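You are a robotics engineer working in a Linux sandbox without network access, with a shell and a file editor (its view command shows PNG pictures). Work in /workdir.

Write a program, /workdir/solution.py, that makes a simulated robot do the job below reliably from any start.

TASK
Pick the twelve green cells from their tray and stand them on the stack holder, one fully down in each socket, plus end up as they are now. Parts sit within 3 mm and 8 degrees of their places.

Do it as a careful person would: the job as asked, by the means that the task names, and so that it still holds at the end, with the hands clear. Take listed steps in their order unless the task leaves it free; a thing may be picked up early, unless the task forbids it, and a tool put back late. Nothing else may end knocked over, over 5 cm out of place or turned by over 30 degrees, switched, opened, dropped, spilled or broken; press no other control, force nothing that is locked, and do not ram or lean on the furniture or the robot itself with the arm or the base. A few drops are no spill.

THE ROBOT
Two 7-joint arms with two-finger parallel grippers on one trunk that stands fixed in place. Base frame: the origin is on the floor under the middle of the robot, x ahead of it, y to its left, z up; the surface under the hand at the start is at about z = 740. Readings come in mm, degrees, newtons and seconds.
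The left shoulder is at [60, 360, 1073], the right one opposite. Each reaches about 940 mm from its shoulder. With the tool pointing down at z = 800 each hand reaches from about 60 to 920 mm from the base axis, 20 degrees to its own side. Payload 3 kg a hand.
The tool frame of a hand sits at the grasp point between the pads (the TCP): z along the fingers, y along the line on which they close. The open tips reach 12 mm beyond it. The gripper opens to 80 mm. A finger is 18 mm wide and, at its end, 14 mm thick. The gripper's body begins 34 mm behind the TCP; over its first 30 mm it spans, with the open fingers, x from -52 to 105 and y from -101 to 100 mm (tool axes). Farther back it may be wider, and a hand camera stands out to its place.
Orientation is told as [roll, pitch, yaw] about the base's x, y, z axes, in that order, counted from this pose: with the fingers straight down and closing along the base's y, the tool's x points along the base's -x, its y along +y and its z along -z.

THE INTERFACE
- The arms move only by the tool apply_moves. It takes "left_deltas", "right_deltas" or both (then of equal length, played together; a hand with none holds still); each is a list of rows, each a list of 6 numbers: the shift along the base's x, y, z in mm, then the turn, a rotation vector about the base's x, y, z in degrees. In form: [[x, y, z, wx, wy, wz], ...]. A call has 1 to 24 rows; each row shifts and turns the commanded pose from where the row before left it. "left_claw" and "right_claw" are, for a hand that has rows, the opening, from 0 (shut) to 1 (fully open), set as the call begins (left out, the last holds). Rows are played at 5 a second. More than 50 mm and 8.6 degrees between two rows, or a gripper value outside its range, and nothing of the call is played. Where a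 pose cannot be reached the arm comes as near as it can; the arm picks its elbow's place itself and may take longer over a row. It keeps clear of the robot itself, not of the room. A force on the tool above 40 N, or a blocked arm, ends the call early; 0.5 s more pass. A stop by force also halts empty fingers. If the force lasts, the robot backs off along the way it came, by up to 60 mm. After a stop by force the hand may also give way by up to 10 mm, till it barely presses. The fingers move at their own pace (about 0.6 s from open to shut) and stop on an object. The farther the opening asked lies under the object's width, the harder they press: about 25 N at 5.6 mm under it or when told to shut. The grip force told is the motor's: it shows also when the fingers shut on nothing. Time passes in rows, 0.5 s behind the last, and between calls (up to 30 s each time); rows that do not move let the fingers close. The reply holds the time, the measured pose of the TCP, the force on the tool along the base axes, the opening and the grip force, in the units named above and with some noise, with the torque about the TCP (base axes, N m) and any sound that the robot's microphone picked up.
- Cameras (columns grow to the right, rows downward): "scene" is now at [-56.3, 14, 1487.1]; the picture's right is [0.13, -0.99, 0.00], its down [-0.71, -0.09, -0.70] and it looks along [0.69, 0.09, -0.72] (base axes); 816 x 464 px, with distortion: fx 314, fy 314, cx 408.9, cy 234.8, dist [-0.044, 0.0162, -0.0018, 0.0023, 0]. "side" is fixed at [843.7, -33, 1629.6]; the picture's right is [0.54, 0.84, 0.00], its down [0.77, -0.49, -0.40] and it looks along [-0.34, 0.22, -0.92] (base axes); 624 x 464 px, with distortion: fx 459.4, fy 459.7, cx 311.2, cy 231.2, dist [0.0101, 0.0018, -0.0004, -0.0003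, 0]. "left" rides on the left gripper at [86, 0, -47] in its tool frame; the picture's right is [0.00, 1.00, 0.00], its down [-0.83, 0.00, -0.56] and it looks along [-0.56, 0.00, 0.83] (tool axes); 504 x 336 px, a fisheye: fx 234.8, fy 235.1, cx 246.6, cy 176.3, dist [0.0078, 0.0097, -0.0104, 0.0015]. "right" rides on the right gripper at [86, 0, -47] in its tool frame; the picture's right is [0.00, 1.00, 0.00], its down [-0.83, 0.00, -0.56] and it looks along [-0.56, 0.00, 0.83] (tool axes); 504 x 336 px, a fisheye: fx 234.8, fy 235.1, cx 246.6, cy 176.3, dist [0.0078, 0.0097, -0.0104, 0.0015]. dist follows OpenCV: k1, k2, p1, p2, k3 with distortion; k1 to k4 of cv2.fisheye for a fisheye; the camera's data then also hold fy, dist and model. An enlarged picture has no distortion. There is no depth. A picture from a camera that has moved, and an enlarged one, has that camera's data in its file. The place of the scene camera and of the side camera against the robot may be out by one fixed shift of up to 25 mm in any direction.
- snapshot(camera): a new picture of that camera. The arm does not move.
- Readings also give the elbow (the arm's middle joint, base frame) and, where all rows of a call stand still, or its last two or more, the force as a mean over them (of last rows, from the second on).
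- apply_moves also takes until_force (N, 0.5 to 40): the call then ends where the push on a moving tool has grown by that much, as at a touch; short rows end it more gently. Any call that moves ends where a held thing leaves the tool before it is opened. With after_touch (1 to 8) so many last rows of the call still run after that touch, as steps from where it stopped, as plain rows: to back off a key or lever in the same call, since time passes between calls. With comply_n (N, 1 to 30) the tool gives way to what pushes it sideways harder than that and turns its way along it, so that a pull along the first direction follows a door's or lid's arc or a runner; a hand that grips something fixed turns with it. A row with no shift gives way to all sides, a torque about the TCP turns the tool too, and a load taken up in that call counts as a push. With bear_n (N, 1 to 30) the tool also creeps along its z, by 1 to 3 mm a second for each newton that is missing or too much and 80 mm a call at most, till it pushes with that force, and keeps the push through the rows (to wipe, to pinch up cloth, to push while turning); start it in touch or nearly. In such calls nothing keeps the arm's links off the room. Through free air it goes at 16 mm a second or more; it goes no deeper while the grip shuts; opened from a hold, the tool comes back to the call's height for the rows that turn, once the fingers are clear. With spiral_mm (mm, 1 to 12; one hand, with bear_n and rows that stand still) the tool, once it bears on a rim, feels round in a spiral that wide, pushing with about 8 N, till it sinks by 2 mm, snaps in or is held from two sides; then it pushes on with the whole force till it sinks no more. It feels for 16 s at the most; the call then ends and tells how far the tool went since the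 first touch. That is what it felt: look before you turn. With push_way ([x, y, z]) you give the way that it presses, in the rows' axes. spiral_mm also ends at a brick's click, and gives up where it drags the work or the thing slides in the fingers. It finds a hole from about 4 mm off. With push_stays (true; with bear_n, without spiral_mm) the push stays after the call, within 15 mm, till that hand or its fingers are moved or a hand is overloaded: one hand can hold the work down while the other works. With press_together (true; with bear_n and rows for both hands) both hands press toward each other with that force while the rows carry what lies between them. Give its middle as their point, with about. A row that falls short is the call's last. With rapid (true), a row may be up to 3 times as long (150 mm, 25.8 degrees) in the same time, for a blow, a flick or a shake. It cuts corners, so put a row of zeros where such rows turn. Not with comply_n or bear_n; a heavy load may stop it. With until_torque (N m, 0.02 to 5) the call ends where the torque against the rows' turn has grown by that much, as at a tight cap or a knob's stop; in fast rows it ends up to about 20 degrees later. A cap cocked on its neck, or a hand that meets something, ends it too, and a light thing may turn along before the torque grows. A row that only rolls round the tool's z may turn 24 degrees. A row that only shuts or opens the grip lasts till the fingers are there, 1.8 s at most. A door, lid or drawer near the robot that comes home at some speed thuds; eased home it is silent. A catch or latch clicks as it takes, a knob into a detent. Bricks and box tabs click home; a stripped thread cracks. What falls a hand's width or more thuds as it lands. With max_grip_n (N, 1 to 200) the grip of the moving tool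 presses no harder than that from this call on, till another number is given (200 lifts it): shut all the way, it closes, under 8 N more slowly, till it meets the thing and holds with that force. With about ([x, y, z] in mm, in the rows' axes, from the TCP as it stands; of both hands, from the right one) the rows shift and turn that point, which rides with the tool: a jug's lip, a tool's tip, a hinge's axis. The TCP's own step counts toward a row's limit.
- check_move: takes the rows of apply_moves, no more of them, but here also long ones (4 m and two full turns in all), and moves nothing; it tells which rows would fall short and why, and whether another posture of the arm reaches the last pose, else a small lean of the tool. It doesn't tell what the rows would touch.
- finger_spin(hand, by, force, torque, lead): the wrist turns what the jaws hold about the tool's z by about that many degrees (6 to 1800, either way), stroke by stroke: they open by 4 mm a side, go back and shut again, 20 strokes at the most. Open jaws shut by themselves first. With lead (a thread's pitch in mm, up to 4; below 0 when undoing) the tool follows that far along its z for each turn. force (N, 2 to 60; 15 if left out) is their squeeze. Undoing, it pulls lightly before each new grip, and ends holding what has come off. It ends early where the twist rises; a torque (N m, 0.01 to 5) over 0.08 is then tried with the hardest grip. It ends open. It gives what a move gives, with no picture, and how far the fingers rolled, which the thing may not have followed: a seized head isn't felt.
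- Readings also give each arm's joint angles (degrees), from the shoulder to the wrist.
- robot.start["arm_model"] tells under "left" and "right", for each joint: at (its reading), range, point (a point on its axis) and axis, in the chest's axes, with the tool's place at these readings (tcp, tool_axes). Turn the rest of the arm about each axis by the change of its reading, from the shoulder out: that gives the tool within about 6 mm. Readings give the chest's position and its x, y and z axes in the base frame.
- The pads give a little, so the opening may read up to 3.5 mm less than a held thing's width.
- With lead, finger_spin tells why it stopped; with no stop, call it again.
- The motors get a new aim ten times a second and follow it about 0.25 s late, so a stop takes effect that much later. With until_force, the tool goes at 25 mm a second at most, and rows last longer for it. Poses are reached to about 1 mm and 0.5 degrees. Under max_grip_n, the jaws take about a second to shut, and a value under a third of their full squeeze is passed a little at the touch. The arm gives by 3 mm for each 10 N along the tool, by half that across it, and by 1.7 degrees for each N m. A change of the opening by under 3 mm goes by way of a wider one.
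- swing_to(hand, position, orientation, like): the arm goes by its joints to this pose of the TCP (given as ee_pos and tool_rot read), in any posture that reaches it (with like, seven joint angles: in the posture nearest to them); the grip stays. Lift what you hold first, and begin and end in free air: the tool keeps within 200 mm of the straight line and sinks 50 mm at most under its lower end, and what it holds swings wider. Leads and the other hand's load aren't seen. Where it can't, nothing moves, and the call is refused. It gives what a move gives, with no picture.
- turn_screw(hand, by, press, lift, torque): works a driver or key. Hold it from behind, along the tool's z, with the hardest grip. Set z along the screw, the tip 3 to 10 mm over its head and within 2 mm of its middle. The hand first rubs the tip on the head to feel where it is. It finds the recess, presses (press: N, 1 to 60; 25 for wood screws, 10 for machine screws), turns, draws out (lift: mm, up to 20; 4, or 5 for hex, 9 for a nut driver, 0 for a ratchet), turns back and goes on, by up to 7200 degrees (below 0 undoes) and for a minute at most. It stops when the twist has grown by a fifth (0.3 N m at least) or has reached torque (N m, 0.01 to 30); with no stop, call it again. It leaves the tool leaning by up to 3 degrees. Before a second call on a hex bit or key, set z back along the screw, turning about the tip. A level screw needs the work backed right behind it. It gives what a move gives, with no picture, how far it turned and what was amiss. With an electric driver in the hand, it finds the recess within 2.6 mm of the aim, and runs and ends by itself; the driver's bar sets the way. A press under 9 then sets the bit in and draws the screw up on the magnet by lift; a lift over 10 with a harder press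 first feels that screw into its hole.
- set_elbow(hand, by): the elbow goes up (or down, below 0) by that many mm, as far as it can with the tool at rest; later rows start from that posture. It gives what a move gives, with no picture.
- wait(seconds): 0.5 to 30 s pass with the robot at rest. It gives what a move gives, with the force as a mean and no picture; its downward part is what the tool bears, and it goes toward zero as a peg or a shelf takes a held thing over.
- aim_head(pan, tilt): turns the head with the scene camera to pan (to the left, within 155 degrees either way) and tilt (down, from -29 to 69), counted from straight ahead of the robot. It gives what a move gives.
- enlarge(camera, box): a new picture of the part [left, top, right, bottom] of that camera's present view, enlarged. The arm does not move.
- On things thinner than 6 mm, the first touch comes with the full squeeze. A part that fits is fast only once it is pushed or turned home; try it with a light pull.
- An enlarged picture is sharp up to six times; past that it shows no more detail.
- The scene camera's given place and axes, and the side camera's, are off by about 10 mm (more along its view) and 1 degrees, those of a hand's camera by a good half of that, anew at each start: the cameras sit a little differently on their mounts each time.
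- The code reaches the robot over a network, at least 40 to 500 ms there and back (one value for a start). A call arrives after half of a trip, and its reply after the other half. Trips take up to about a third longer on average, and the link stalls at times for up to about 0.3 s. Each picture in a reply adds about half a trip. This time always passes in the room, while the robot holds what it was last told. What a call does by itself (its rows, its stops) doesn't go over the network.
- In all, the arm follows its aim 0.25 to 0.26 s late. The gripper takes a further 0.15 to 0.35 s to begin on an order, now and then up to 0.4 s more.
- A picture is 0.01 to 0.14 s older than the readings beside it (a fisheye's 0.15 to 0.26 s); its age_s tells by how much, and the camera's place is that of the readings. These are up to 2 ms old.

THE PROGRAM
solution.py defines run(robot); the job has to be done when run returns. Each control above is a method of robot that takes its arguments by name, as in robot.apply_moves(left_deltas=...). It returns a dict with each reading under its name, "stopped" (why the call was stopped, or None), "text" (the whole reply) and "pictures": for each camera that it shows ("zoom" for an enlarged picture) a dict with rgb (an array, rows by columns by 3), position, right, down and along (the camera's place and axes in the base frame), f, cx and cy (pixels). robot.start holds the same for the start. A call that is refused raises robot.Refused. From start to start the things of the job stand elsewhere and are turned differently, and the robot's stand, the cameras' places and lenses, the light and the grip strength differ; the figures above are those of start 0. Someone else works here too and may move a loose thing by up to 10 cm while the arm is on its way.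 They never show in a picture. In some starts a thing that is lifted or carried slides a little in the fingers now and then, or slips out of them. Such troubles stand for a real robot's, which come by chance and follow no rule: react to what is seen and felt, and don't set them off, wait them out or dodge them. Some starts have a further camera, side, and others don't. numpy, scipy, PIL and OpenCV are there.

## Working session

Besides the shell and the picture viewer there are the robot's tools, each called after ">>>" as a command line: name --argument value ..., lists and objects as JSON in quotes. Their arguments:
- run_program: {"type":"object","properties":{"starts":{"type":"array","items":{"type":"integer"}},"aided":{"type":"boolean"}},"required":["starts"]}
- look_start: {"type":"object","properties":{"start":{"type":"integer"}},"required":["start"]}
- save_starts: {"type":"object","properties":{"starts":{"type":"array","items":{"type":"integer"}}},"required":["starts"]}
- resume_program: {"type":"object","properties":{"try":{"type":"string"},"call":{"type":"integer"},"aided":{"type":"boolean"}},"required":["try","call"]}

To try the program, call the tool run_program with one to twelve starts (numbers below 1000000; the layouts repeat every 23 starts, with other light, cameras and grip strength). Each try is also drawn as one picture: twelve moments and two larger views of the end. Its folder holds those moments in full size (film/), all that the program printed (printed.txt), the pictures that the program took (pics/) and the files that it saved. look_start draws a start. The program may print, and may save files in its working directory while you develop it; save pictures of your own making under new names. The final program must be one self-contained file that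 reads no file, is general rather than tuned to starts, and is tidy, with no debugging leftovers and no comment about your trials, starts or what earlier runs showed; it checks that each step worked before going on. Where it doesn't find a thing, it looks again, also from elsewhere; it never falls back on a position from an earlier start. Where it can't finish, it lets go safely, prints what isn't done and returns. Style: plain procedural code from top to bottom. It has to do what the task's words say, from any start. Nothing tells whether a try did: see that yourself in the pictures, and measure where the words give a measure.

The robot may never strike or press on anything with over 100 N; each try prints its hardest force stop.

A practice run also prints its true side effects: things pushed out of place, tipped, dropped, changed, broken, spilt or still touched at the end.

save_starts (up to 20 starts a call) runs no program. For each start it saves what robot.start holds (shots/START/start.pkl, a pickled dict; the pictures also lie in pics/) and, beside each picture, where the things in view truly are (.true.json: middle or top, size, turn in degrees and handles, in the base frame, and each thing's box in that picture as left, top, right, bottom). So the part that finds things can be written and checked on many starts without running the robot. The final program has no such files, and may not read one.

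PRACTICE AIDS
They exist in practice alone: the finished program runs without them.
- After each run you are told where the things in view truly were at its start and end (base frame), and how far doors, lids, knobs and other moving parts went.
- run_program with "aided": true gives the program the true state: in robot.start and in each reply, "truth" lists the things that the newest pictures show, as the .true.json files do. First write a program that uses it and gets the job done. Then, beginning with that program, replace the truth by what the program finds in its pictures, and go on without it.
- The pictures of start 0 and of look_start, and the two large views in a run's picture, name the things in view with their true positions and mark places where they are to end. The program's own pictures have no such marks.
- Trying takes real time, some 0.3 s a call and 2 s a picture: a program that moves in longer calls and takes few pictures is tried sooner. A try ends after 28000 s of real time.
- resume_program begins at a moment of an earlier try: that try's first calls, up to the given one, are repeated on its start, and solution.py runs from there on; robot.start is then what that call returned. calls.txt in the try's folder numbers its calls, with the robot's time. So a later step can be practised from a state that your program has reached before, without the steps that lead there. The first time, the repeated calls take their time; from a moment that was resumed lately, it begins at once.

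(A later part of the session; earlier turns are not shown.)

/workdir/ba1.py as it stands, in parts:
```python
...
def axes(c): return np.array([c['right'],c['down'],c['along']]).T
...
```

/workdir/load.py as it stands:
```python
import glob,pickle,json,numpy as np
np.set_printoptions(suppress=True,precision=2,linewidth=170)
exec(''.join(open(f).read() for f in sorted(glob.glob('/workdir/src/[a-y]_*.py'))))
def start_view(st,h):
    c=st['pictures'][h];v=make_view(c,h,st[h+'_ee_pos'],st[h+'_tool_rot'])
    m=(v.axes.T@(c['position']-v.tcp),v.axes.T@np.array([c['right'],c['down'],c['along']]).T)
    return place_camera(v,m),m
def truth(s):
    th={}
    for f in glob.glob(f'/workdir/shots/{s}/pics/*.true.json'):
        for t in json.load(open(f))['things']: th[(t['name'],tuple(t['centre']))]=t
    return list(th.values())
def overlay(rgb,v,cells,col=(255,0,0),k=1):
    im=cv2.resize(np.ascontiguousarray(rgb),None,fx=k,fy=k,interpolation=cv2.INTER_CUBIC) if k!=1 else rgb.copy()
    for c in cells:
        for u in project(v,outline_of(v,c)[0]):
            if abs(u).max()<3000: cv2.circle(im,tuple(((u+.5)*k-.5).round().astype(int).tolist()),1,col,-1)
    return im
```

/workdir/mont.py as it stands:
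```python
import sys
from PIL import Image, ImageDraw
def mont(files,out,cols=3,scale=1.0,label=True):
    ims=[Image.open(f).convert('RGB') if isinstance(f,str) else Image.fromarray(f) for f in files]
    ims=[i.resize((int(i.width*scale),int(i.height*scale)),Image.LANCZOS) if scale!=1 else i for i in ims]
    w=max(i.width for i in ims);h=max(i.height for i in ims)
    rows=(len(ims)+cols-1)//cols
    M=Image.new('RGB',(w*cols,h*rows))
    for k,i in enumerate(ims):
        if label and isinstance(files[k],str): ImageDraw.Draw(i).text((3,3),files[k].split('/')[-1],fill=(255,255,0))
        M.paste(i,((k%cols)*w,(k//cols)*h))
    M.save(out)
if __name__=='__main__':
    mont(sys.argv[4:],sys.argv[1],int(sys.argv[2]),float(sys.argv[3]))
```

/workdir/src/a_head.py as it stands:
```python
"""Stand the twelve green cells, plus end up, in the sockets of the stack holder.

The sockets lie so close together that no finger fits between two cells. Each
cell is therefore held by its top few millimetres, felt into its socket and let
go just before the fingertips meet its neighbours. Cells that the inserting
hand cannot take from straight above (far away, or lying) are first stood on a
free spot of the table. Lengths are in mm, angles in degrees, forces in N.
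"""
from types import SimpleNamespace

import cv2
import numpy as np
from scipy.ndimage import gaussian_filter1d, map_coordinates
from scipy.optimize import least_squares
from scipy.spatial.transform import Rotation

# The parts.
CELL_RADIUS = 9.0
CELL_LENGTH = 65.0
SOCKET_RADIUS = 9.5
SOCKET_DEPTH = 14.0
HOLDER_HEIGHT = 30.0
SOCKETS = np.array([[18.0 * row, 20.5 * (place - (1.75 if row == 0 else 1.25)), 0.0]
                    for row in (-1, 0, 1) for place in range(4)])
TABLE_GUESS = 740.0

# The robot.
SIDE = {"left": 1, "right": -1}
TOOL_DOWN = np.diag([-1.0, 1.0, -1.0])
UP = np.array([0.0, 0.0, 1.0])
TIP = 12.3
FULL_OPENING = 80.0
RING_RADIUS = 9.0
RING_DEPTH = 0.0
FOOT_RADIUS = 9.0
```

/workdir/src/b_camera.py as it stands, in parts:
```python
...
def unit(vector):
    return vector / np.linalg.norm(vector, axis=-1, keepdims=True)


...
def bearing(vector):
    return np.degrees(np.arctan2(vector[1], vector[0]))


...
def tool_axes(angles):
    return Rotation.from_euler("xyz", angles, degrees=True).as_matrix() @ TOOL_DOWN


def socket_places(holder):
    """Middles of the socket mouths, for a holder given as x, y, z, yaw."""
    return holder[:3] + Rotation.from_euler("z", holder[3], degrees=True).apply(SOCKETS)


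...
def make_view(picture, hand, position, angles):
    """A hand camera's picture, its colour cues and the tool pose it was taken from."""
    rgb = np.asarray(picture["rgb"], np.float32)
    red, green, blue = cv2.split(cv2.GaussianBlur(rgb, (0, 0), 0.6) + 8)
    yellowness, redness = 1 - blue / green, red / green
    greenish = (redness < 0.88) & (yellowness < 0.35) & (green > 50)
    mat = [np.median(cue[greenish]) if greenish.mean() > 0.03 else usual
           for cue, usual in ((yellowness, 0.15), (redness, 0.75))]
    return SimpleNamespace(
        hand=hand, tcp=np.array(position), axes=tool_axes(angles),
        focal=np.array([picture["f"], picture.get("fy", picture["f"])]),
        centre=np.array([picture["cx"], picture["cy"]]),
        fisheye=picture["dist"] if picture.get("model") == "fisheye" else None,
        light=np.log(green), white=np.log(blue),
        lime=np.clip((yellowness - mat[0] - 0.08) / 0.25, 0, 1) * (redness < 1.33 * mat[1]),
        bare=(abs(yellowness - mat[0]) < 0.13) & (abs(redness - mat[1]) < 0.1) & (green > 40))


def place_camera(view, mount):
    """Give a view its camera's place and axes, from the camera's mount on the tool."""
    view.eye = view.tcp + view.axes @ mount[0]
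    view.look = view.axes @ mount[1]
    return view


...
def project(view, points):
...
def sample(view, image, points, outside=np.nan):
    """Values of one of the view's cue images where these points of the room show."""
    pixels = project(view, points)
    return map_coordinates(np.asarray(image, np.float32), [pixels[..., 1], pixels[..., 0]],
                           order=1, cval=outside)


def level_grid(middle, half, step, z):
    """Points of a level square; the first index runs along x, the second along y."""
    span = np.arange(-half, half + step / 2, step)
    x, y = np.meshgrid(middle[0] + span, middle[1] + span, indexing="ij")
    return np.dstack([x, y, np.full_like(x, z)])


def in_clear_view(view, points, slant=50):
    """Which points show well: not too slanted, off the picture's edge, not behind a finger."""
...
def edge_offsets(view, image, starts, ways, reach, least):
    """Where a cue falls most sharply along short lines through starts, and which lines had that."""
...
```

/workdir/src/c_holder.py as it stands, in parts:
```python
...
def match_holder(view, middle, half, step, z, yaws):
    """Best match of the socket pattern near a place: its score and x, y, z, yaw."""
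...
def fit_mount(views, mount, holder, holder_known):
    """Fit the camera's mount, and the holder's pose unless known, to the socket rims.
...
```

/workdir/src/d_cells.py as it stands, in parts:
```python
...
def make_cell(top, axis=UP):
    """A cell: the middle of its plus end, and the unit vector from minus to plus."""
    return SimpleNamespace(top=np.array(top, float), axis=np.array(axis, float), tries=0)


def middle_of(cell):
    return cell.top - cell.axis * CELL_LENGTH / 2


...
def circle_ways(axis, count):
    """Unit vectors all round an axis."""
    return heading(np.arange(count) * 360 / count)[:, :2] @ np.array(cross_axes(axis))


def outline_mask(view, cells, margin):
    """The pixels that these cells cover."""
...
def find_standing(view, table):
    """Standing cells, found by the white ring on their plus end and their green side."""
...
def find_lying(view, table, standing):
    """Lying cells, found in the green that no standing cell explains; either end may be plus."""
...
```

View /workdir/pics/m.png

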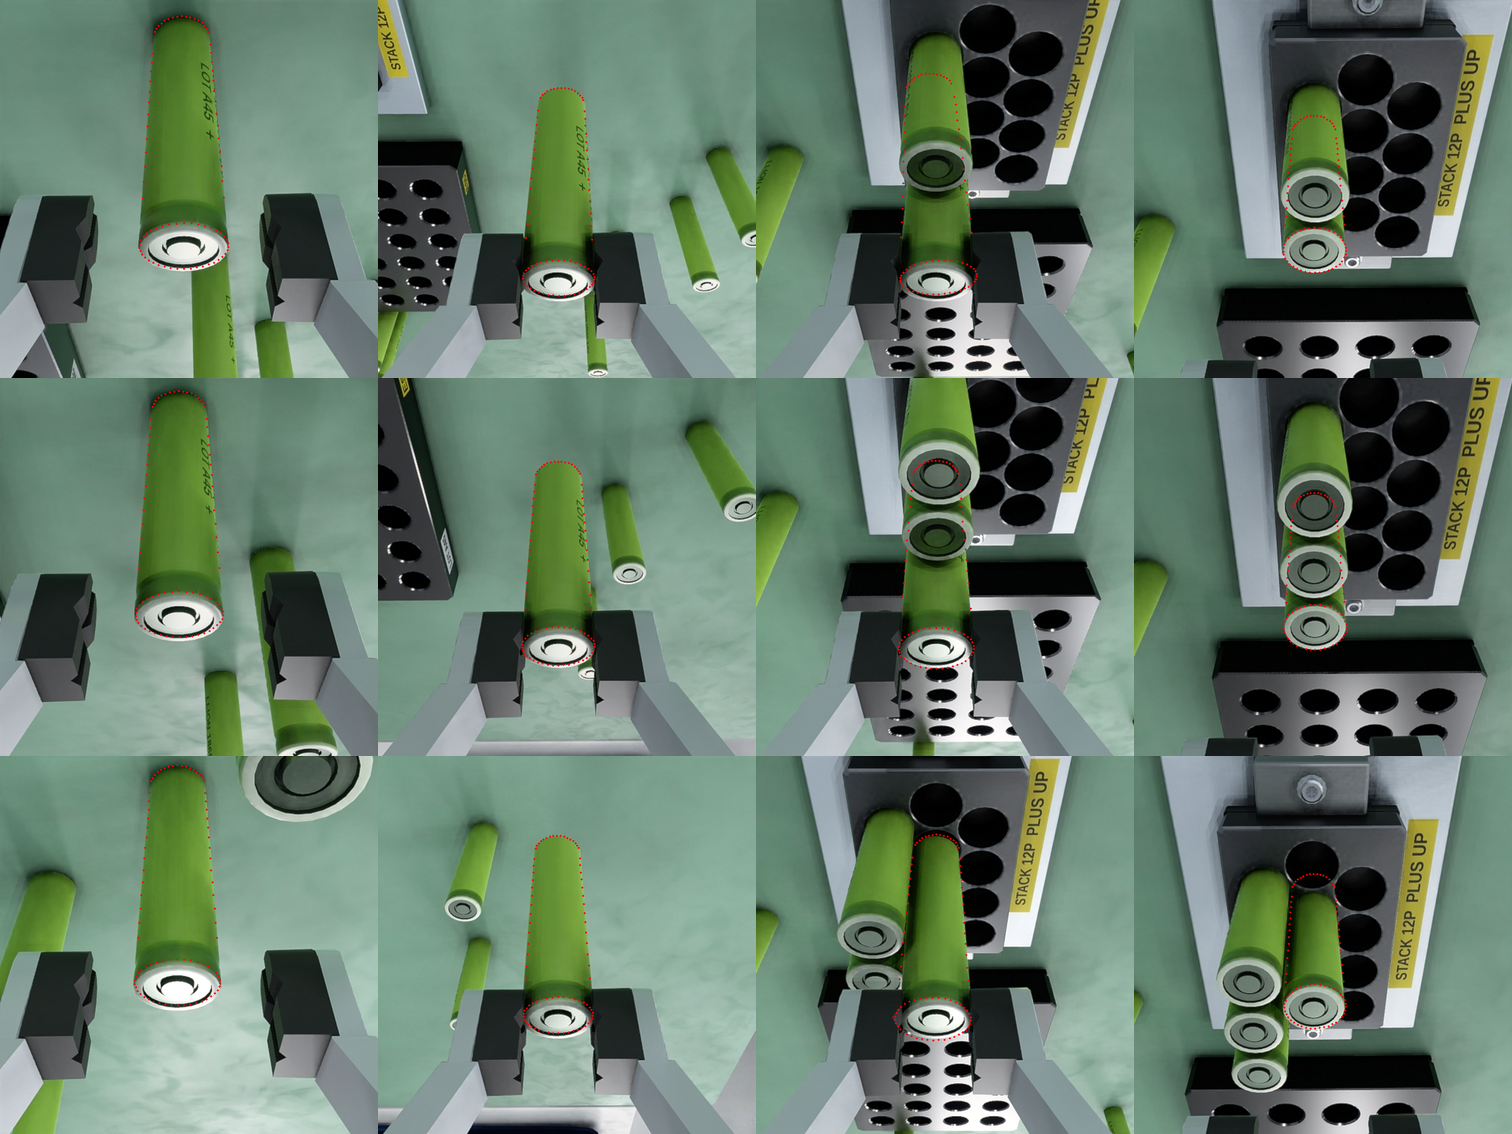

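```bash
cd /workdir; cat > t6.py <<'E'
exec(open('load.py').read())
from mont import mont
import matplotlib; matplotlib.use('Agg'); import matplotlib.pyplot as plt
m,H=pickle.load(open('mount0.pkl','rb'))
log=pickle.load(open('runs/006_start0/log.pkl','rb'))
XY=[(597,38),(550,-13),(536,129),(449,160),(431,105)];S=[(706.1,-44.5),(706.1,-24),(706.1,-3.5),(688.1,-34.25),(688.1,-13.75)]
k=-1;ims=[];ims2=[]
for L in log:
    if L['tag'] not in('pre','held','after'):continue
    v=place_camera(make_view(L['pic'],'right',L['pos'],L['rot']),m)
    if L['tag']=='pre':
        k+=1;c=make_cell([*XY[k],805]);loc=v.axes.T@(c.top-v.tcp)*[1,0,1]
    elif L['tag']=='after': c=make_cell([*S[k],821])
    else: c=make_cell(v.tcp+v.axes@loc,-v.axes[:,2])
    if k in(0,3):
        u=project(v,c.top).round().astype(int);im=np.pad(L['pic']['rgb'],((70,70),(70,70),(0,0)))[u[1]+10:u[1]+120,u[0]:u[0]+140]
        ims.append(cv2.resize(im,None,fx=3,fy=3,interpolation=cv2.INTER_CUBIC))
        g=level_grid(c.top,13,1/16,c.top[2]);r=np.dstack([sample(v,L['pic']['rgb'][...,i],g,0) for i in range(3)]).astype(np.uint8)
        r=np.ascontiguousarray(r)
        for rad in(7,9): cv2.circle(r,(208,208),rad*16,(255,0,0),1)
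        ims2.append(r)
mont(ims[:3]+ims2[:3]+ims[3:]+ims2[3:],'pics/m.png',3,.8)
E
python3 t6.py
```

```text
Traceback (most recent call last):
  File "/workdir/t6.py", line 3, in <module>
    import matplotlib; matplotlib.use('Agg'); import matplotlib.pyplot as plt
    ^^^^^^^^^^^^^^^^^
ModuleNotFoundError: No module named 'matplotlib'
```

View /workdir/pics/m.png

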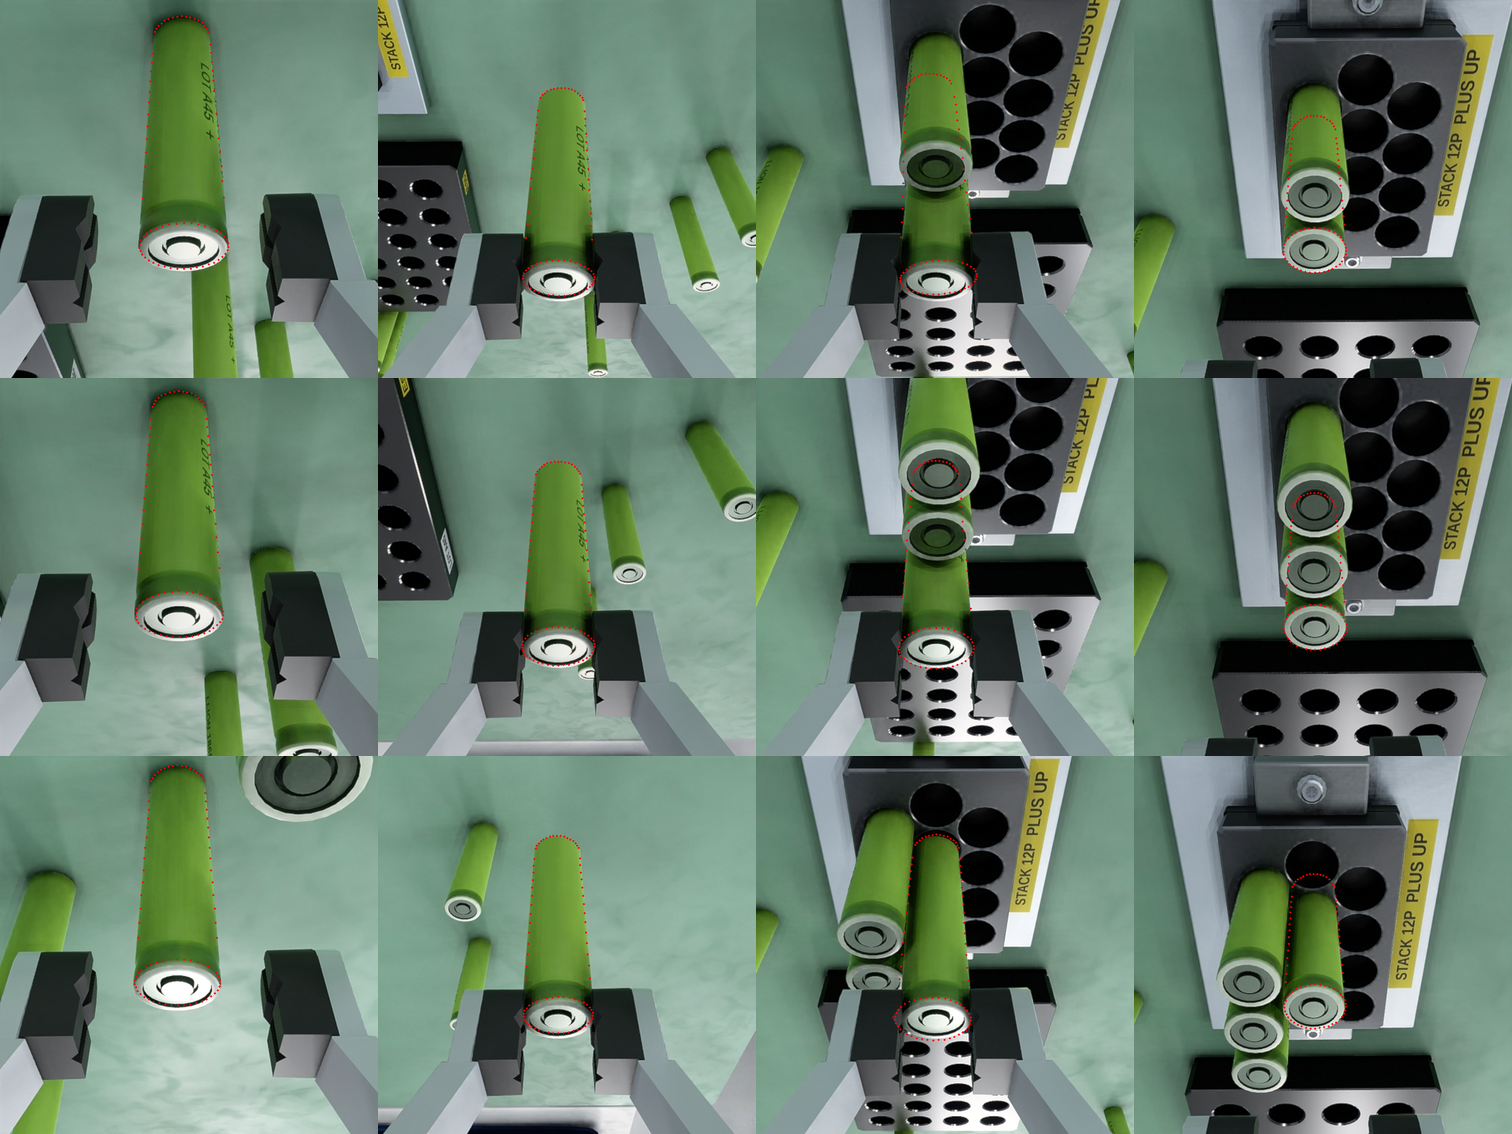

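```bash
cd /workdir; sed -i '/matplotlib/d' t6.py; python3 t6.py && echo ok
```

```text
ok
```

View /workdir/pics/m.png

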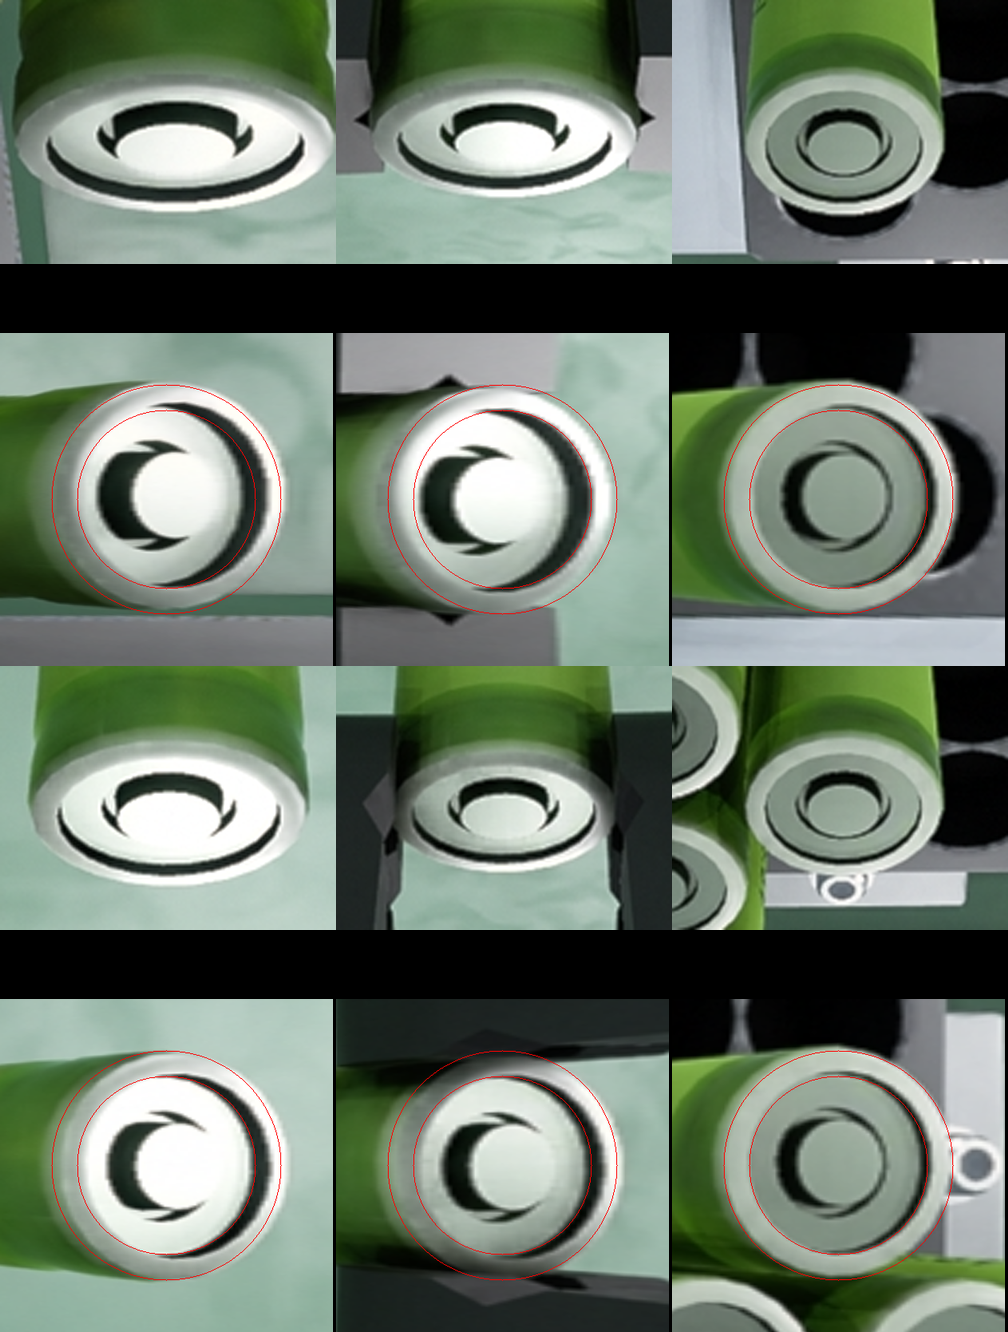

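```bash
cd /workdir; cat > src/e_fit.py <<'E'


def outline_of(view, cell):
    """Points on a cell's edges in a view, the outward ways there, and which lie on the groove.

    The groove is the dark line inside the white ring; all other points bound the green."""
    toward = view.eye - cell.top
    above = toward @ cell.axis
    toward = toward - above * cell.axis
    facing = CELL_RADIUS / np.linalg.norm(toward)
    toward = unit(toward)
    side = np.cross(cell.axis, toward)
    ways = circle_ways(cell.axis, 40)
    near = ways @ toward - min(facing, 1)
    flanks = np.repeat(unit(facing * toward + np.array([side, -side])), 14, 0)
    parts = [(ways[(near < -0.1) & (above > 25)], GROOVE_RADIUS, 0.0, 0),
             (ways[near > 0.25], CELL_RADIUS, RING_DEPTH, 1),
             (ways[near > 0.25 if above > -CELL_LENGTH else near < -0.25], CELL_RADIUS, CELL_LENGTH, -1),
             (flanks, CELL_RADIUS, np.tile(np.linspace(8, 61, 14), 2)[:, None], None)]
    points, outward = [], []
    for ways, radius, depth, end in parts:
        points.append(cell.top - depth * cell.axis + radius * ways)
        tangent = cell.axis if end is None else np.cross(cell.axis, ways)
        normal = unit(np.cross(tangent, points[-1] - view.eye))
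        outward.append(normal * np.sign(np.sum(normal * (end * cell.axis if end else ways), 1))[:, None])
    return np.vstack(points), np.vstack(outward), np.repeat(range(4), [len(p) for p in points])


def fit_cell(views, cell, stiffness, reaches=(3.0, 1.5, 1.0)):
    """Fit a cell's pose to its edges, and tell what share of them was found there.

    stiffness is a 6 x 6 matrix that holds the shift of the top, and the turn, near the guess.
    A seventh unknown takes up the blur, which makes the green seem wider or narrower."""
    stiffness = np.pad(stiffness, (0, 1)) + np.diag([0] * 6 + [BLURSTIFF])
    fitted, total = cell, np.zeros(7)
    for reach in reaches:
        slopes, offsets, count = [], [], 0
        for view in views:
            points, outward, parts = outline_of(view, fitted)
            green = parts > 0
            points = points + total[6] * outward * green[:, None]
            count += len(points)
            for part, cue in ((~green, -view.grey), (green, view.chroma)):
                offset, found = edge_offsets(view, cue, points[part], outward[part], reach, 0.06)
                lever = np.radians(np.cross(points[part] - fitted.top, outward[part]))
                slopes.append(np.c_[outward[part], lever, green[part]][found])
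                offsets.append(offset[found])
        slopes, offsets = np.vstack(slopes), np.concatenate(offsets)
        step = np.zeros(7)
        for scale in np.geomspace(reach, reach / 5, 6):
            weight = 1 / (1 + ((slopes @ step - offsets) / scale) ** 2)
            step = np.linalg.solve((slopes.T * weight) @ slopes + stiffness,
                                   (slopes.T * weight) @ offsets - stiffness @ total)
        total += step
        fitted = make_cell(cell.top + total[:3],
                           Rotation.from_rotvec(total[3:6], degrees=True).apply(cell.axis))
    fitted.blur=total[6]
    return fitted, np.sum(abs(slopes @ step - offsets) < 0.5) / count
E
sed -i '/^RING_RADIUS/,$d' src/a_head.py; cat >> src/a_head.py <<'E'
GROOVE_RADIUS = 7.4
RING_DEPTH = 0.7
BLURSTIFF=1
E
python3 - <<'E'
s=open('/workdir/src/b_camera.py').read()
s=s.replace("light=np.log(green), white=np.log(blue),","light=np.log(green), white=np.log(blue), grey=green / level, chroma=(green - blue) / level,")
s=s.replace("    return SimpleNamespace(\n        hand","    level = max(np.median(green), 60)\n    return SimpleNamespace(\n        hand")
open('/workdir/src/b_camera.py','w').write(s)
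E
cat > t5.py <<'E'
exec(open('load.py').read())
from mont import mont
m,H=pickle.load(open('mount0.pkl','rb'))
log=pickle.load(open('runs/006_start0/log.pkl','rb'))
XY=[(597,38),(550,-13),(536,129),(449,160),(431,105)];S=[(706.1,-44.5),(706.1,-24),(706.1,-3.5),(688.1,-34.25),(688.1,-13.75)]
G=[(597.4,38.4,797.6),(550.5,-13.4,807.8),(536,128.6,810.3),(448.7,159.9,812.1),(431.3,105.3,813.7)]
k=-1;ims=[];out=[]
for L in log:
    if L['tag'] not in('pre','held','after'):continue
    v=place_camera(make_view(L['pic'],'right',L['pos'],L['rot']),m)
    if L['tag']=='pre':
        k+=1;c=make_cell([*XY[k],805]);st=np.diag([.01]*3+[100]*3);loc=v.axes.T@(c.top-G[k])*[1,0,1]
    elif L['tag']=='after': c=make_cell([*S[k],821]);st=np.diag([.01]*3+[100]*3)
    else: c=make_cell(v.tcp+v.axes@loc,-v.axes[:,2]);st=np.diag([.01]*6)
    P,O,pt=outline_of(v,c);b=[]
    for j in range(4):
        o,f=edge_offsets(v,v.chroma if j else -v.grey,P[pt==j],O[pt==j],1.5,.06);b.append('%5.2f±%.2f(%2d/%2d)'%(np.median(o[f]) if f.any() else 0,o[f].std() if f.any() else 0,f.sum(),len(f)))
    f,a=fit_cell([v],c,st)
    out.append((L['tag'],' '.join(b),'top',v.axes.T@(f.top-c.top),'foot',v.axes.T@(f.top-65*f.axis-c.top+65*c.axis),'%.2f %.2f'%(a,f.blur)))
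    ims.append(overlay(L['pic']['rgb'],v,[f]))
for o in sorted(out,key=lambda o:o[0]):print(*o)
mont(ims[3:15],'pics/m.png',6,.5)
E
python3 t5.py
```

```text
after  0.22±0.21(20/20)  0.51±0.09(15/15)  0.00±0.00( 0/15) -0.06±0.45(27/28) top [-0.88  0.26  0.49] foot [-0.88  0.26  0.49] 0.77 0.21
after -0.33±0.11(19/19)  0.06±0.18(15/15)  1.03±0.00( 1/15)  0.39±0.40(10/28) top [ 9.65  0.18 -8.07] foot [ 9.65  0.19 -8.07] 0.68 1.55
after  0.27±0.20(19/19)  0.60±0.15(15/15)  0.00±0.00( 0/15)  0.42±0.41( 7/28) top [ 8.43  0.12 -7.78] foot [ 8.43  0.12 -7.78] 0.61 1.50
after -0.02±0.15(19/19)  0.19±0.07(15/15)  0.00±0.00( 0/15)  0.45±0.43(16/28) top [-5.61  1.5   5.04] foot [-5.61  1.5   5.04] 0.53 -0.53
after  0.19±0.19(20/20)  0.53±0.31(15/15)  0.81±0.39( 3/15) -0.02±0.55(12/28) top [ 4.03  0.33 -3.97] foot [ 4.03  0.34 -3.97] 0.51 0.88
held -0.03±0.04(20/20)  0.20±0.15(15/15) -0.16±0.05(15/15)  0.09±0.62(28/28) top [-0.39 -0.06  0.21] foot [-0.8  -0.08  0.21] 0.94 0.24
held  0.33±0.21(19/20)  0.64±0.11(11/15) -0.67±0.52(15/15)  0.13±0.66(28/28) top [-1.39 -0.17  0.17] foot [-1.02  1.19  0.16] 0.91 0.13
held  0.16±0.06(19/20)  0.47±0.14(11/15) -0.35±0.08(15/15)  0.09±0.26(28/28) top [-1.15 -0.03  0.32] foot [-1.05  0.05  0.32] 0.94 0.20
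held  0.25±0.12(18/20)  0.63±0.12(11/15) -0.53±0.20(15/15)  0.00±0.30(28/28) top [-1.28 -0.13  0.28] foot [-1.04 -0.41  0.28] 0.94 0.17
held -0.00±0.03(19/20)  0.26±0.07(11/15) -0.09±0.21(15/15)  0.06±0.20(28/28) top [-0.8  -0.1   0.37] foot [-0.52  0.39  0.37] 0.94 0.14
pre  0.15±0.17(20/20)  0.40±0.22(15/15) -0.53±0.27(15/15)  0.14±0.45(28/28) top [-0.93  0.38  0.16] foot [-0.93  0.38  0.16] 1.00 0.19
pre  0.16±0.21(19/19)  0.50±0.18(15/15) -0.62±0.31(15/15)  0.00±0.41(28/28) top [-1.3   0.42  0.4 ] foot [-1.3   0.43  0.4 ] 1.00 0.16
pre  0.14±0.07(20/20)  0.45±0.08(15/15) -0.44±0.11(15/15)  0.10±0.04(28/28) top [-1.23  0.    0.39] foot [-1.23  0.    0.39] 1.00 0.21
pre  0.32±0.10(19/20)  0.59±0.10(15/15) -0.56±0.13(15/15)  0.05±0.06(28/28) top [-1.17 -0.06  0.18] foot [-1.17 -0.06  0.18] 1.00 0.18
pre -0.01±0.02(19/19)  0.22±0.06(15/15) -0.07±0.06(15/15)  0.10±0.03(28/28) top [-0.5   0.03  0.25] foot [-0.5   0.03  0.25] 1.00 0.16
```

```bash
cd /workdir; cat > src/a_head.py <<'E'
"""Stand the twelve green cells, plus end up, in the sockets of the stack holder.

The sockets lie so close together that no finger fits between two cells. Each
cell is therefore held by its top few millimetres, felt into its socket and let
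go just before the fingertips meet its neighbours. Cells that the inserting
hand cannot take from straight above (far away, or lying) are first stood on a
free spot of the table.

Lengths are in mm, angles in degrees, forces in N. A pose is x, y, z, roll,
pitch, yaw of a hand's TCP; its yaw is counted on, not wrapped.
"""
from types import SimpleNamespace

import cv2
import numpy as np
from scipy.ndimage import distance_transform_edt, gaussian_filter1d, map_coordinates
from scipy.optimize import least_squares
from scipy.spatial.transform import Rotation

# The parts.
CELL_RADIUS = 9.0
CELL_LENGTH = 65.0
GROOVE_RADIUS = 7.4         # the dark line inside the white ring of the plus end
RING_DEPTH = 0.7            # how far that ring reaches down the side
SOCKET_RADIUS = 9.5
SOCKET_DEPTH = 14.0
HOLDER_HEIGHT = 30.0
SOCKETS = np.array([[18.0 * row, 20.5 * (place - (1.75 if row == 0 else 1.25)), 0.0]
                    for row in (-1, 0, 1) for place in range(4)])
TABLE_GUESS = 740.0

# The robot.
SIDE = {"left": 1, "right": -1}
TOOL_DOWN = np.diag([-1.0, 1.0, -1.0])
UP = np.array([0.0, 0.0, 1.0])
TIP = 12.3                  # from the TCP to the fingertips
FULL_OPENING = 80.0
WRIST_BACK, WRIST_ASIDE = 207.0, 88.0
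WRIST_REACH = (215.0, 716.0)

# The work.
CARRY_HEIGHT = 165.0        # of the TCP over the table
TOP_GRIP = 8.0              # how much of a cell the fingers cover to insert it
OPEN_TO_TAKE = 34.0
OPEN_TO_LEAVE = 25.0
BLURSTIFF = 1
E
cat > src/g_move.py <<'E'


# ---------------------------------------------------------------- moving

def measured_pose(job, hand):
    pose = np.r_[job.state[hand + "_ee_pos"], job.state[hand + "_tool_rot"]]
    pose[5] += 360 * round((job.aim[hand][5] - pose[5]) / 360)
    return pose


def shifted(pose, shift):
    return np.r_[pose[:3] + shift, pose[3:]]


def at_height(pose, z):
    return np.r_[pose[:2], z, pose[3:]]


def backed_off(pose, distance):
    return shifted(pose, -distance * tool_axes(pose[3:])[:, 2])


def rows_between(start, goal, step, turn=8.0):
    change = goal - start
    count = int(max(np.linalg.norm(change[:3]) / step, abs(change[3:]).sum() / turn)) + 1
    way = np.linspace(start, goal, count + 1)
    turns = Rotation.from_euler("xyz", way[:, 3:], degrees=True)
    return np.c_[np.diff(way[:, :3], axis=0), (turns[1:] * turns[:-1].inv()).as_rotvec(degrees=True)]


def play(job, hand, rows, goal=None, opening=None, **options):
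    """Play rows that lead to goal, if that is known. Tells whether they ran to their end."""
    if opening is not None:
        options[hand + "_claw"] = opening / FULL_OPENING
    for first in range(0, len(rows), 24):
        options[hand + "_deltas"] = rows[first:first + 24].tolist()
        job.state = job.robot.apply_moves(**options)
        if job.state["stopped"]:
            break
    if goal is not None and not job.state["stopped"]:
        job.aim[hand] = goal
        if abs(measured_pose(job, hand) - goal).max() < 6:
            return True
    job.aim[hand] = measured_pose(job, hand)
    return goal is None and not job.state["stopped"]


def move(job, hand, *way, opening=None):
    """Go through free air along straight lines and come to rest."""
    rows = []
    for start, goal in zip([job.aim[hand], *way], way):
        rows += [rows_between(start, goal, 40.0), np.zeros((1, 6))]
    return play(job, hand, np.vstack(rows + [np.zeros((1, 6))]), way[-1], opening)


def feel(job, hand, *way, slow=False, force=4.0):
    """Go along straight lines, the last of them slowly if asked, and stop at a touch."""
    steps = [45.0] * (len(way) - 1) + [1.5 if slow else 45.0]
    rows = [rows_between(*leg) for leg in zip([job.aim[hand], *way], way, steps)]
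    return play(job, hand, np.vstack(rows + [np.zeros((1, 6))]), way[-1], until_force=force)


def correct(job, hand, tolerance):
    """Take up what the joints' friction has left of the last move."""
    goal = job.aim[hand]
    for _ in range(2):
        if np.linalg.norm((measured_pose(job, hand) - goal)[:3]) > tolerance:
            job.aim[hand] = measured_pose(job, hand)
            feel(job, hand, goal)


def set_opening(job, hand, opening):
    """Open or shut the fingers at rest, and tell how wide they then stand."""
    play(job, hand, np.zeros((4, 6)), job.aim[hand], opening)
    return job.state[hand + "_width"]


def is_holding(job, hand):
    return 13 < job.state[hand + "_width"] < 20.5 and job.state[hand + "_finger_force"] > 3


def travel(job, hand, *way, opening=None):
    """Rise clear of the cells, with the other hand out of the way, and go on from there."""
    if job.active != hand:
        park(job, other_hand(hand))
        job.active = hand
    here = job.aim[hand]
    rise = [at_height(here, job.table + CARRY_HEIGHT)] if here[2] < job.table + 125 else []
    return move(job, hand, *rise, *way, opening=opening)


def park(job, hand):
    here, rest = job.aim[hand], np.array([400, 540 * SIDE[hand], job.table + 260, 0, 0, 0])
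    move(job, hand, at_height(here, max(here[2], job.table + CARRY_HEIGHT)), rest)


def other_hand(hand):
    return "left" if hand == "right" else "right"


# ---------------------------------------------------------------- reach and room

def shoulder(job, hand):
    return job.state["chest position"] + np.array([60.0, 360.0 * SIDE[hand], 0.0])


def outward_yaw(job, hand, point):
    """The yaw at which the hand's camera is on the side of the shoulder."""
    return bearing(point[:3] - shoulder(job, hand))


def in_reach(job, hand, pose, spare=0.0):
    """A quick test of the arm's length and of the wrist's range."""
    arm = pose[:3] - shoulder(job, hand)
    fingers = tool_axes(pose[3:])[:, 2]
    aside = np.cross(fingers, unit(np.cross(UP, arm)))
    wrist = np.linalg.norm(arm - WRIST_BACK * fingers - WRIST_ASIDE * unit(aside))
    twist = (bearing(arm) - pose[5]) * SIDE[hand]
    return WRIST_REACH[0] + spare < wrist < WRIST_REACH[1] - spare and -105 < twist < 197


def can_follow(job, hand, *way):
    """Ask the robot whether the arm gets along these straight lines."""
    rows = [rows_between(start, goal, 300.0, 60.0) for start, goal in zip([job.aim[hand], *way], way)]
    reply = job.robot.check_move(**{hand + "_deltas": np.vstack(rows).tolist()})
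    return "every row is in reach" in reply["text"]


def box_face(x, y, z, step):
    """Points that fill a box, given by its spans."""
    spans = [np.linspace(low, high, int((high - low) / step) + 2 if high > low else 1)
             for low, high in (x, y, z)]
    return np.stack(np.meshgrid(*spans), -1).reshape(-1, 3)


def hand_points(opening):
    """Points on those faces of the open hand that come near things, in the tool's axes."""
    finger = np.vstack([box_face((-9, 9), (0, 14 + flare), (z, z), 7) + [0, opening / 2, 0]
                        for z, flare in ((TIP, 0), (0, 0), (-12, 4), (-23, 16))])
    return np.vstack([finger, finger * [1, -1, 1],
                      box_face((-32, 32), (-101, 101), (-34, -34), 12),
                      box_face((-52, 105), (-28, 28), (-34, -34), 12),
                      box_face((-52, -52), (-28, 28), (-200, -46), 14),
                      box_face((-32, -32), (-101, 101), (-100, -46), 14)])


def distance_to_cells(points, cells):
    """For each cell, how near these points come to it."""
    tops = np.array([cell.top for cell in cells]).reshape(-1, 1, 3)
    axes = np.array([cell.axis for cell in cells]).reshape(-1, 1, 3)
    along = np.sum((points - tops) * axes, -1)
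    across = np.linalg.norm(points - tops - along[..., None] * axes, axis=-1) - CELL_RADIUS
    beyond = abs(along + CELL_LENGTH / 2) - CELL_LENGTH / 2
    return np.hypot(np.maximum(across, 0), np.maximum(beyond, 0)).min(1, initial=99)


def free_radius(job, points):
    """How far around these places the table has been seen bare."""
    index = (points[..., :2] - job.floor[0, 0, :2]) / (job.floor[1, 0, 0] - job.floor[0, 0, 0])
    return map_coordinates(job.free, np.moveaxis(index, -1, 0), order=1)


def room_for_hand(job, pose, opening, taken=None):
    """How near the hand comes to other cells, and to whatever may lie where the table isn't bare."""
    points = pose[:3] + hand_points(opening) @ tool_axes(pose[3:]).T
    points = points[points[:, 2] < job.table + 105]
    others = [cell for cell in job.cells + seated_cells(job) if cell is not taken]
    to_things = np.maximum(points[:, 2] - job.table - HOLDER_HEIGHT - 2, free_radius(job, points))
    return min(distance_to_cells(points, others).min(initial=99), to_things.min(initial=99))
E
cat > src/h_look.py <<'E'


# ---------------------------------------------------------------- looking about

def view_from(job, hand, picture):
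    pose = measured_pose(job, hand)
    return place_camera(make_view(picture, hand, pose[:3], pose[3:]), job.mount[hand])


def snapshot(job, hand):
    return view_from(job, hand, job.robot.snapshot(camera=hand)["pictures"][hand])


def close_up(job, hand, points):
    """An enlarged view of these points of the room."""
    lens, pose = job.lens[hand], measured_pose(job, hand)
    lens.tcp, lens.axes = pose[:3], tool_axes(pose[3:])
    pixels = project(place_camera(lens, job.mount[hand]), points)
    size = np.array(lens.light.shape[::-1])
    half = np.clip(np.ptp(pixels, axis=0).max() / 2, 42, 125)
    middle = np.clip((pixels.min(0) + pixels.max(0)) / 2, half, size - half)
    box = np.r_[middle - half, middle + half].astype(int).tolist()
    return view_from(job, hand, job.robot.enlarge(camera=hand, box=box)["pictures"]["zoom"])


def around_cell(cell, margin):
    ring = circle_ways(cell.axis, 16) * (CELL_RADIUS + margin)
    return np.vstack([cell.top + cell.axis * margin + ring,
                      cell.top - cell.axis * (CELL_LENGTH + margin) + ring])


def looking_pose(job, hand, target, yaw, pitch, distance, slant):
    """The pose whose camera has target at this distance, slant degrees off the fingers' way."""
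    sight = np.array([-np.sin(np.radians(slant)), 0, np.cos(np.radians(slant))])
    return np.r_[target[:3] - tool_axes([0, pitch, yaw]) @ (job.mount[hand][0] + distance * sight),
                 0, pitch, yaw]


def survey_poses(job):
    """Hands and poses that see the table strip by strip; the later ones see it from other sides."""
    for height, yaw, lines in ((230, 0, (-180, 180)), (200, 80, (-260, 0, 260)),
                               (300, 0, (-520, 520)), (200, -80, (-100, 100))):
        for y in lines:
            hand = "left" if y > 0 else "right"
            for x in (460, 645, 830):
                pose = np.array([x, y, job.table + height, 0, 0, -SIDE[hand] * yaw])
                while not in_reach(job, hand, pose, 5) and pose[0] > x - 100:
                    pose[0] -= 10
                if in_reach(job, hand, pose):
                    yield hand, pose


def find_holder(job):
    """Look for the holder in the first pictures, and then all over the table."""
    def first_views():
        yield from job.lens.values()
        for hand, pose in survey_poses(job):
            travel(job, hand, pose)
            yield snapshot(job, hand)

    for view in first_views():
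        score, holder = match_holder(view, view.eye - 150 * view.axes[:, 0], 360, 2.0,
                                     job.table + HOLDER_HEIGHT, np.arange(0, 360, 10))
        if score > 0.68:
            job.holder = holder
            job.inserter = min(SIDE, key=lambda hand: gap(holder, shoulder(job, hand)))
            if calibrate(job, job.inserter, False):
                job.table = job.holder[2] - HOLDER_HEIGHT
                return True
    return False


def calibrate(job, hand, holder_known):
    """Learn the camera's true mount, and the holder's pose, from views of the empty sockets."""
    outward, own = outward_yaw(job, hand, job.holder), -SIDE[hand]
    poses = [looking_pose(job, hand, job.holder, outward + own * turn, *rest) for turn, *rest in (
        (-70, 0, 240, 25), (0, 22, 165, 30), (0, 0, 175, 42), (90, 0, 170, 25), (170, 22, 190, 35),
        (-30, -12, 290, 42), (0, -20, 300, 38), (30, -12, 290, 42))]
    views = []
    for pose in [pose for pose in poses if in_reach(job, hand, pose, 5)][:3 if holder_known else 5]:
        travel(job, hand, pose, opening=OPEN_TO_TAKE)
        view = close_up(job, hand, job.holder[:3] + 62 * circle_ways(UP, 8))
        matches = [match_holder(view, job.holder, 90, 1.0, job.holder[2] + rise, job.holder[3] + turns)
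                   for rise, turns in ((0, np.arange(-6, 7, 3)),)]
        score, view.holder = max(matches, key=lambda match: match[0])
        if score > 0.45:
            views.append(view)
    if len(views) < (1 if holder_known else 3):
        return False
    guess = job.holder if holder_known else views[0].holder
    mount, holder, agreeing = fit_mount(views, job.mount[hand], guess, holder_known)
    print("calibrated", hand, len(views), mount[0].round(2), holder.round(2), round(agreeing, 2))  # DEV
    if agreeing > 0.4:
        job.mount[hand], job.holder = mount, holder
    return agreeing > 0.4


def seated_tops(job):
    return socket_places(job.holder) + (CELL_LENGTH - SOCKET_DEPTH) * UP


def seated_cells(job):
    return [make_cell(top) for top in seated_tops(job)[job.seated]]


def look(job, hand, held=None):
    """Take a picture and bring the loose cells and the bare table up to date from it."""
    view = snapshot(job, hand)
    known = seated_cells(job) + ([] if held is None else [cell_in_room(job, hand, held)])
    hidden = outline_mask(view, known, 3.0)
    found = [cell for cell in find_standing(view, job.table + CELL_LENGTH)
             if sample(view, hidden, cell.top[None]) < 0.5]
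    found += find_lying(view, job.table, known + found)
    for cell in list(job.cells):
        same = [new for new in found if gap(middle_of(new), middle_of(cell)) < 14]
        if same:
            cell.top, cell.axis = same[0].top, same[0].axis
            found.remove(same[0])
        elif in_clear_view(view, cell.top, 45) and sample(view, hidden, cell.top[None]) < 0.5:
            job.cells.remove(cell)
    job.cells += found
    covered = outline_mask(view, known + job.cells, 4.0)
    seen = in_clear_view(view, job.floor) & (sample(view, covered, job.floor) < 0.5)
    job.bare[seen] = sample(view, view.bare, job.floor[seen]) > 0.5
    return view


def check_sockets(job):
    """See which sockets hold a cell that is fully down."""
    hand, tops = job.inserter, seated_tops(job)
    travel(job, hand, looking_pose(job, hand, tops.mean(0), filling_yaw(job), 0, 150, 36))
    view = close_up(job, hand, tops.mean(0) + 58 * circle_ways(UP, 8))
    rings = find_rings(view, tops.mean(0), 60, 0.5)
    job.seated = np.array([any(gap(ring, top) < 2.5 for ring in rings) for top in tops])
    return view
E
cat > t7.py <<'E'
exec(open('load.py').read())
for s in range(23):
    T=truth(s);C=np.array([t['centre'] for t in T if t['name']=='battery cell']);tr=[t for t in T if t['name']=='cell tray'][0]
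    H=np.array(tr['centre'])+[0,-210,0];dr=gap(C,[60,-360]);dl=gap(C,[60,360])
    print(s,len(C),H[:2],'direct',(dr<790).sum(),'relay',sorted([('L' if l<r else 'R')+'%d'%min(l,r) for l,r in zip(dl,dr) if r>=790]),'minY-H',(C[:,1]-H[1]).min(),'nearH %d'%gap(C,H).min())
E
python3 t7.py
```

```text
0 12 [688. -19.] direct 6 relay ['L455', 'L661', 'L662', 'L796', 'L821', 'L884'] minY-H 6.0 nearH 107
1 12 [ 738. -269.] direct 8 relay ['L713', 'R804', 'R821', 'R869'] minY-H -52.0 nearH 96
2 12 [ 688. -169.] direct 10 relay ['L755', 'L785'] minY-H 10.0 nearH 121
3 12 [ 688. -219.] direct 9 relay ['L722', 'L797', 'R881'] minY-H -8.0 nearH 90
4 12 [ 688. -119.] direct 9 relay ['L696', 'L872', 'R870'] minY-H -24.0 nearH 119
5 12 [ 688. -119.] direct 8 relay ['L711', 'L865', 'R807', 'R819'] minY-H 24.0 nearH 108
6 12 [ 688. -219.] direct 8 relay ['L706', 'L830', 'R791', 'R876'] minY-H -13.0 nearH 116
7 12 [ 692. -202.] direct 8 relay ['L694', 'L786', 'L900', 'R815'] minY-H -73.0 nearH 83
8 12 [688. -69.] direct 6 relay ['L685', 'L703', 'L719', 'L796', 'L811', 'L892'] minY-H -1.0 nearH 146
9 12 [ 688. -219.] direct 8 relay ['L663', 'L747', 'L803', 'R867'] minY-H 11.0 nearH 87Traceback (most recent call last):
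  File "/workdir/t7.py", line 3, in <module>
    T=truth(s);C=np.array([t['centre'] for t in T if t['name']=='battery cell']);tr=[t for t in T if t['name']=='cell tray'][0]
                                                                                    ~~~~~~~~~~~~~~~~~~~~~~~~~~~~~~~~~~~~~~~~^^^
IndexError: list index out of range
```

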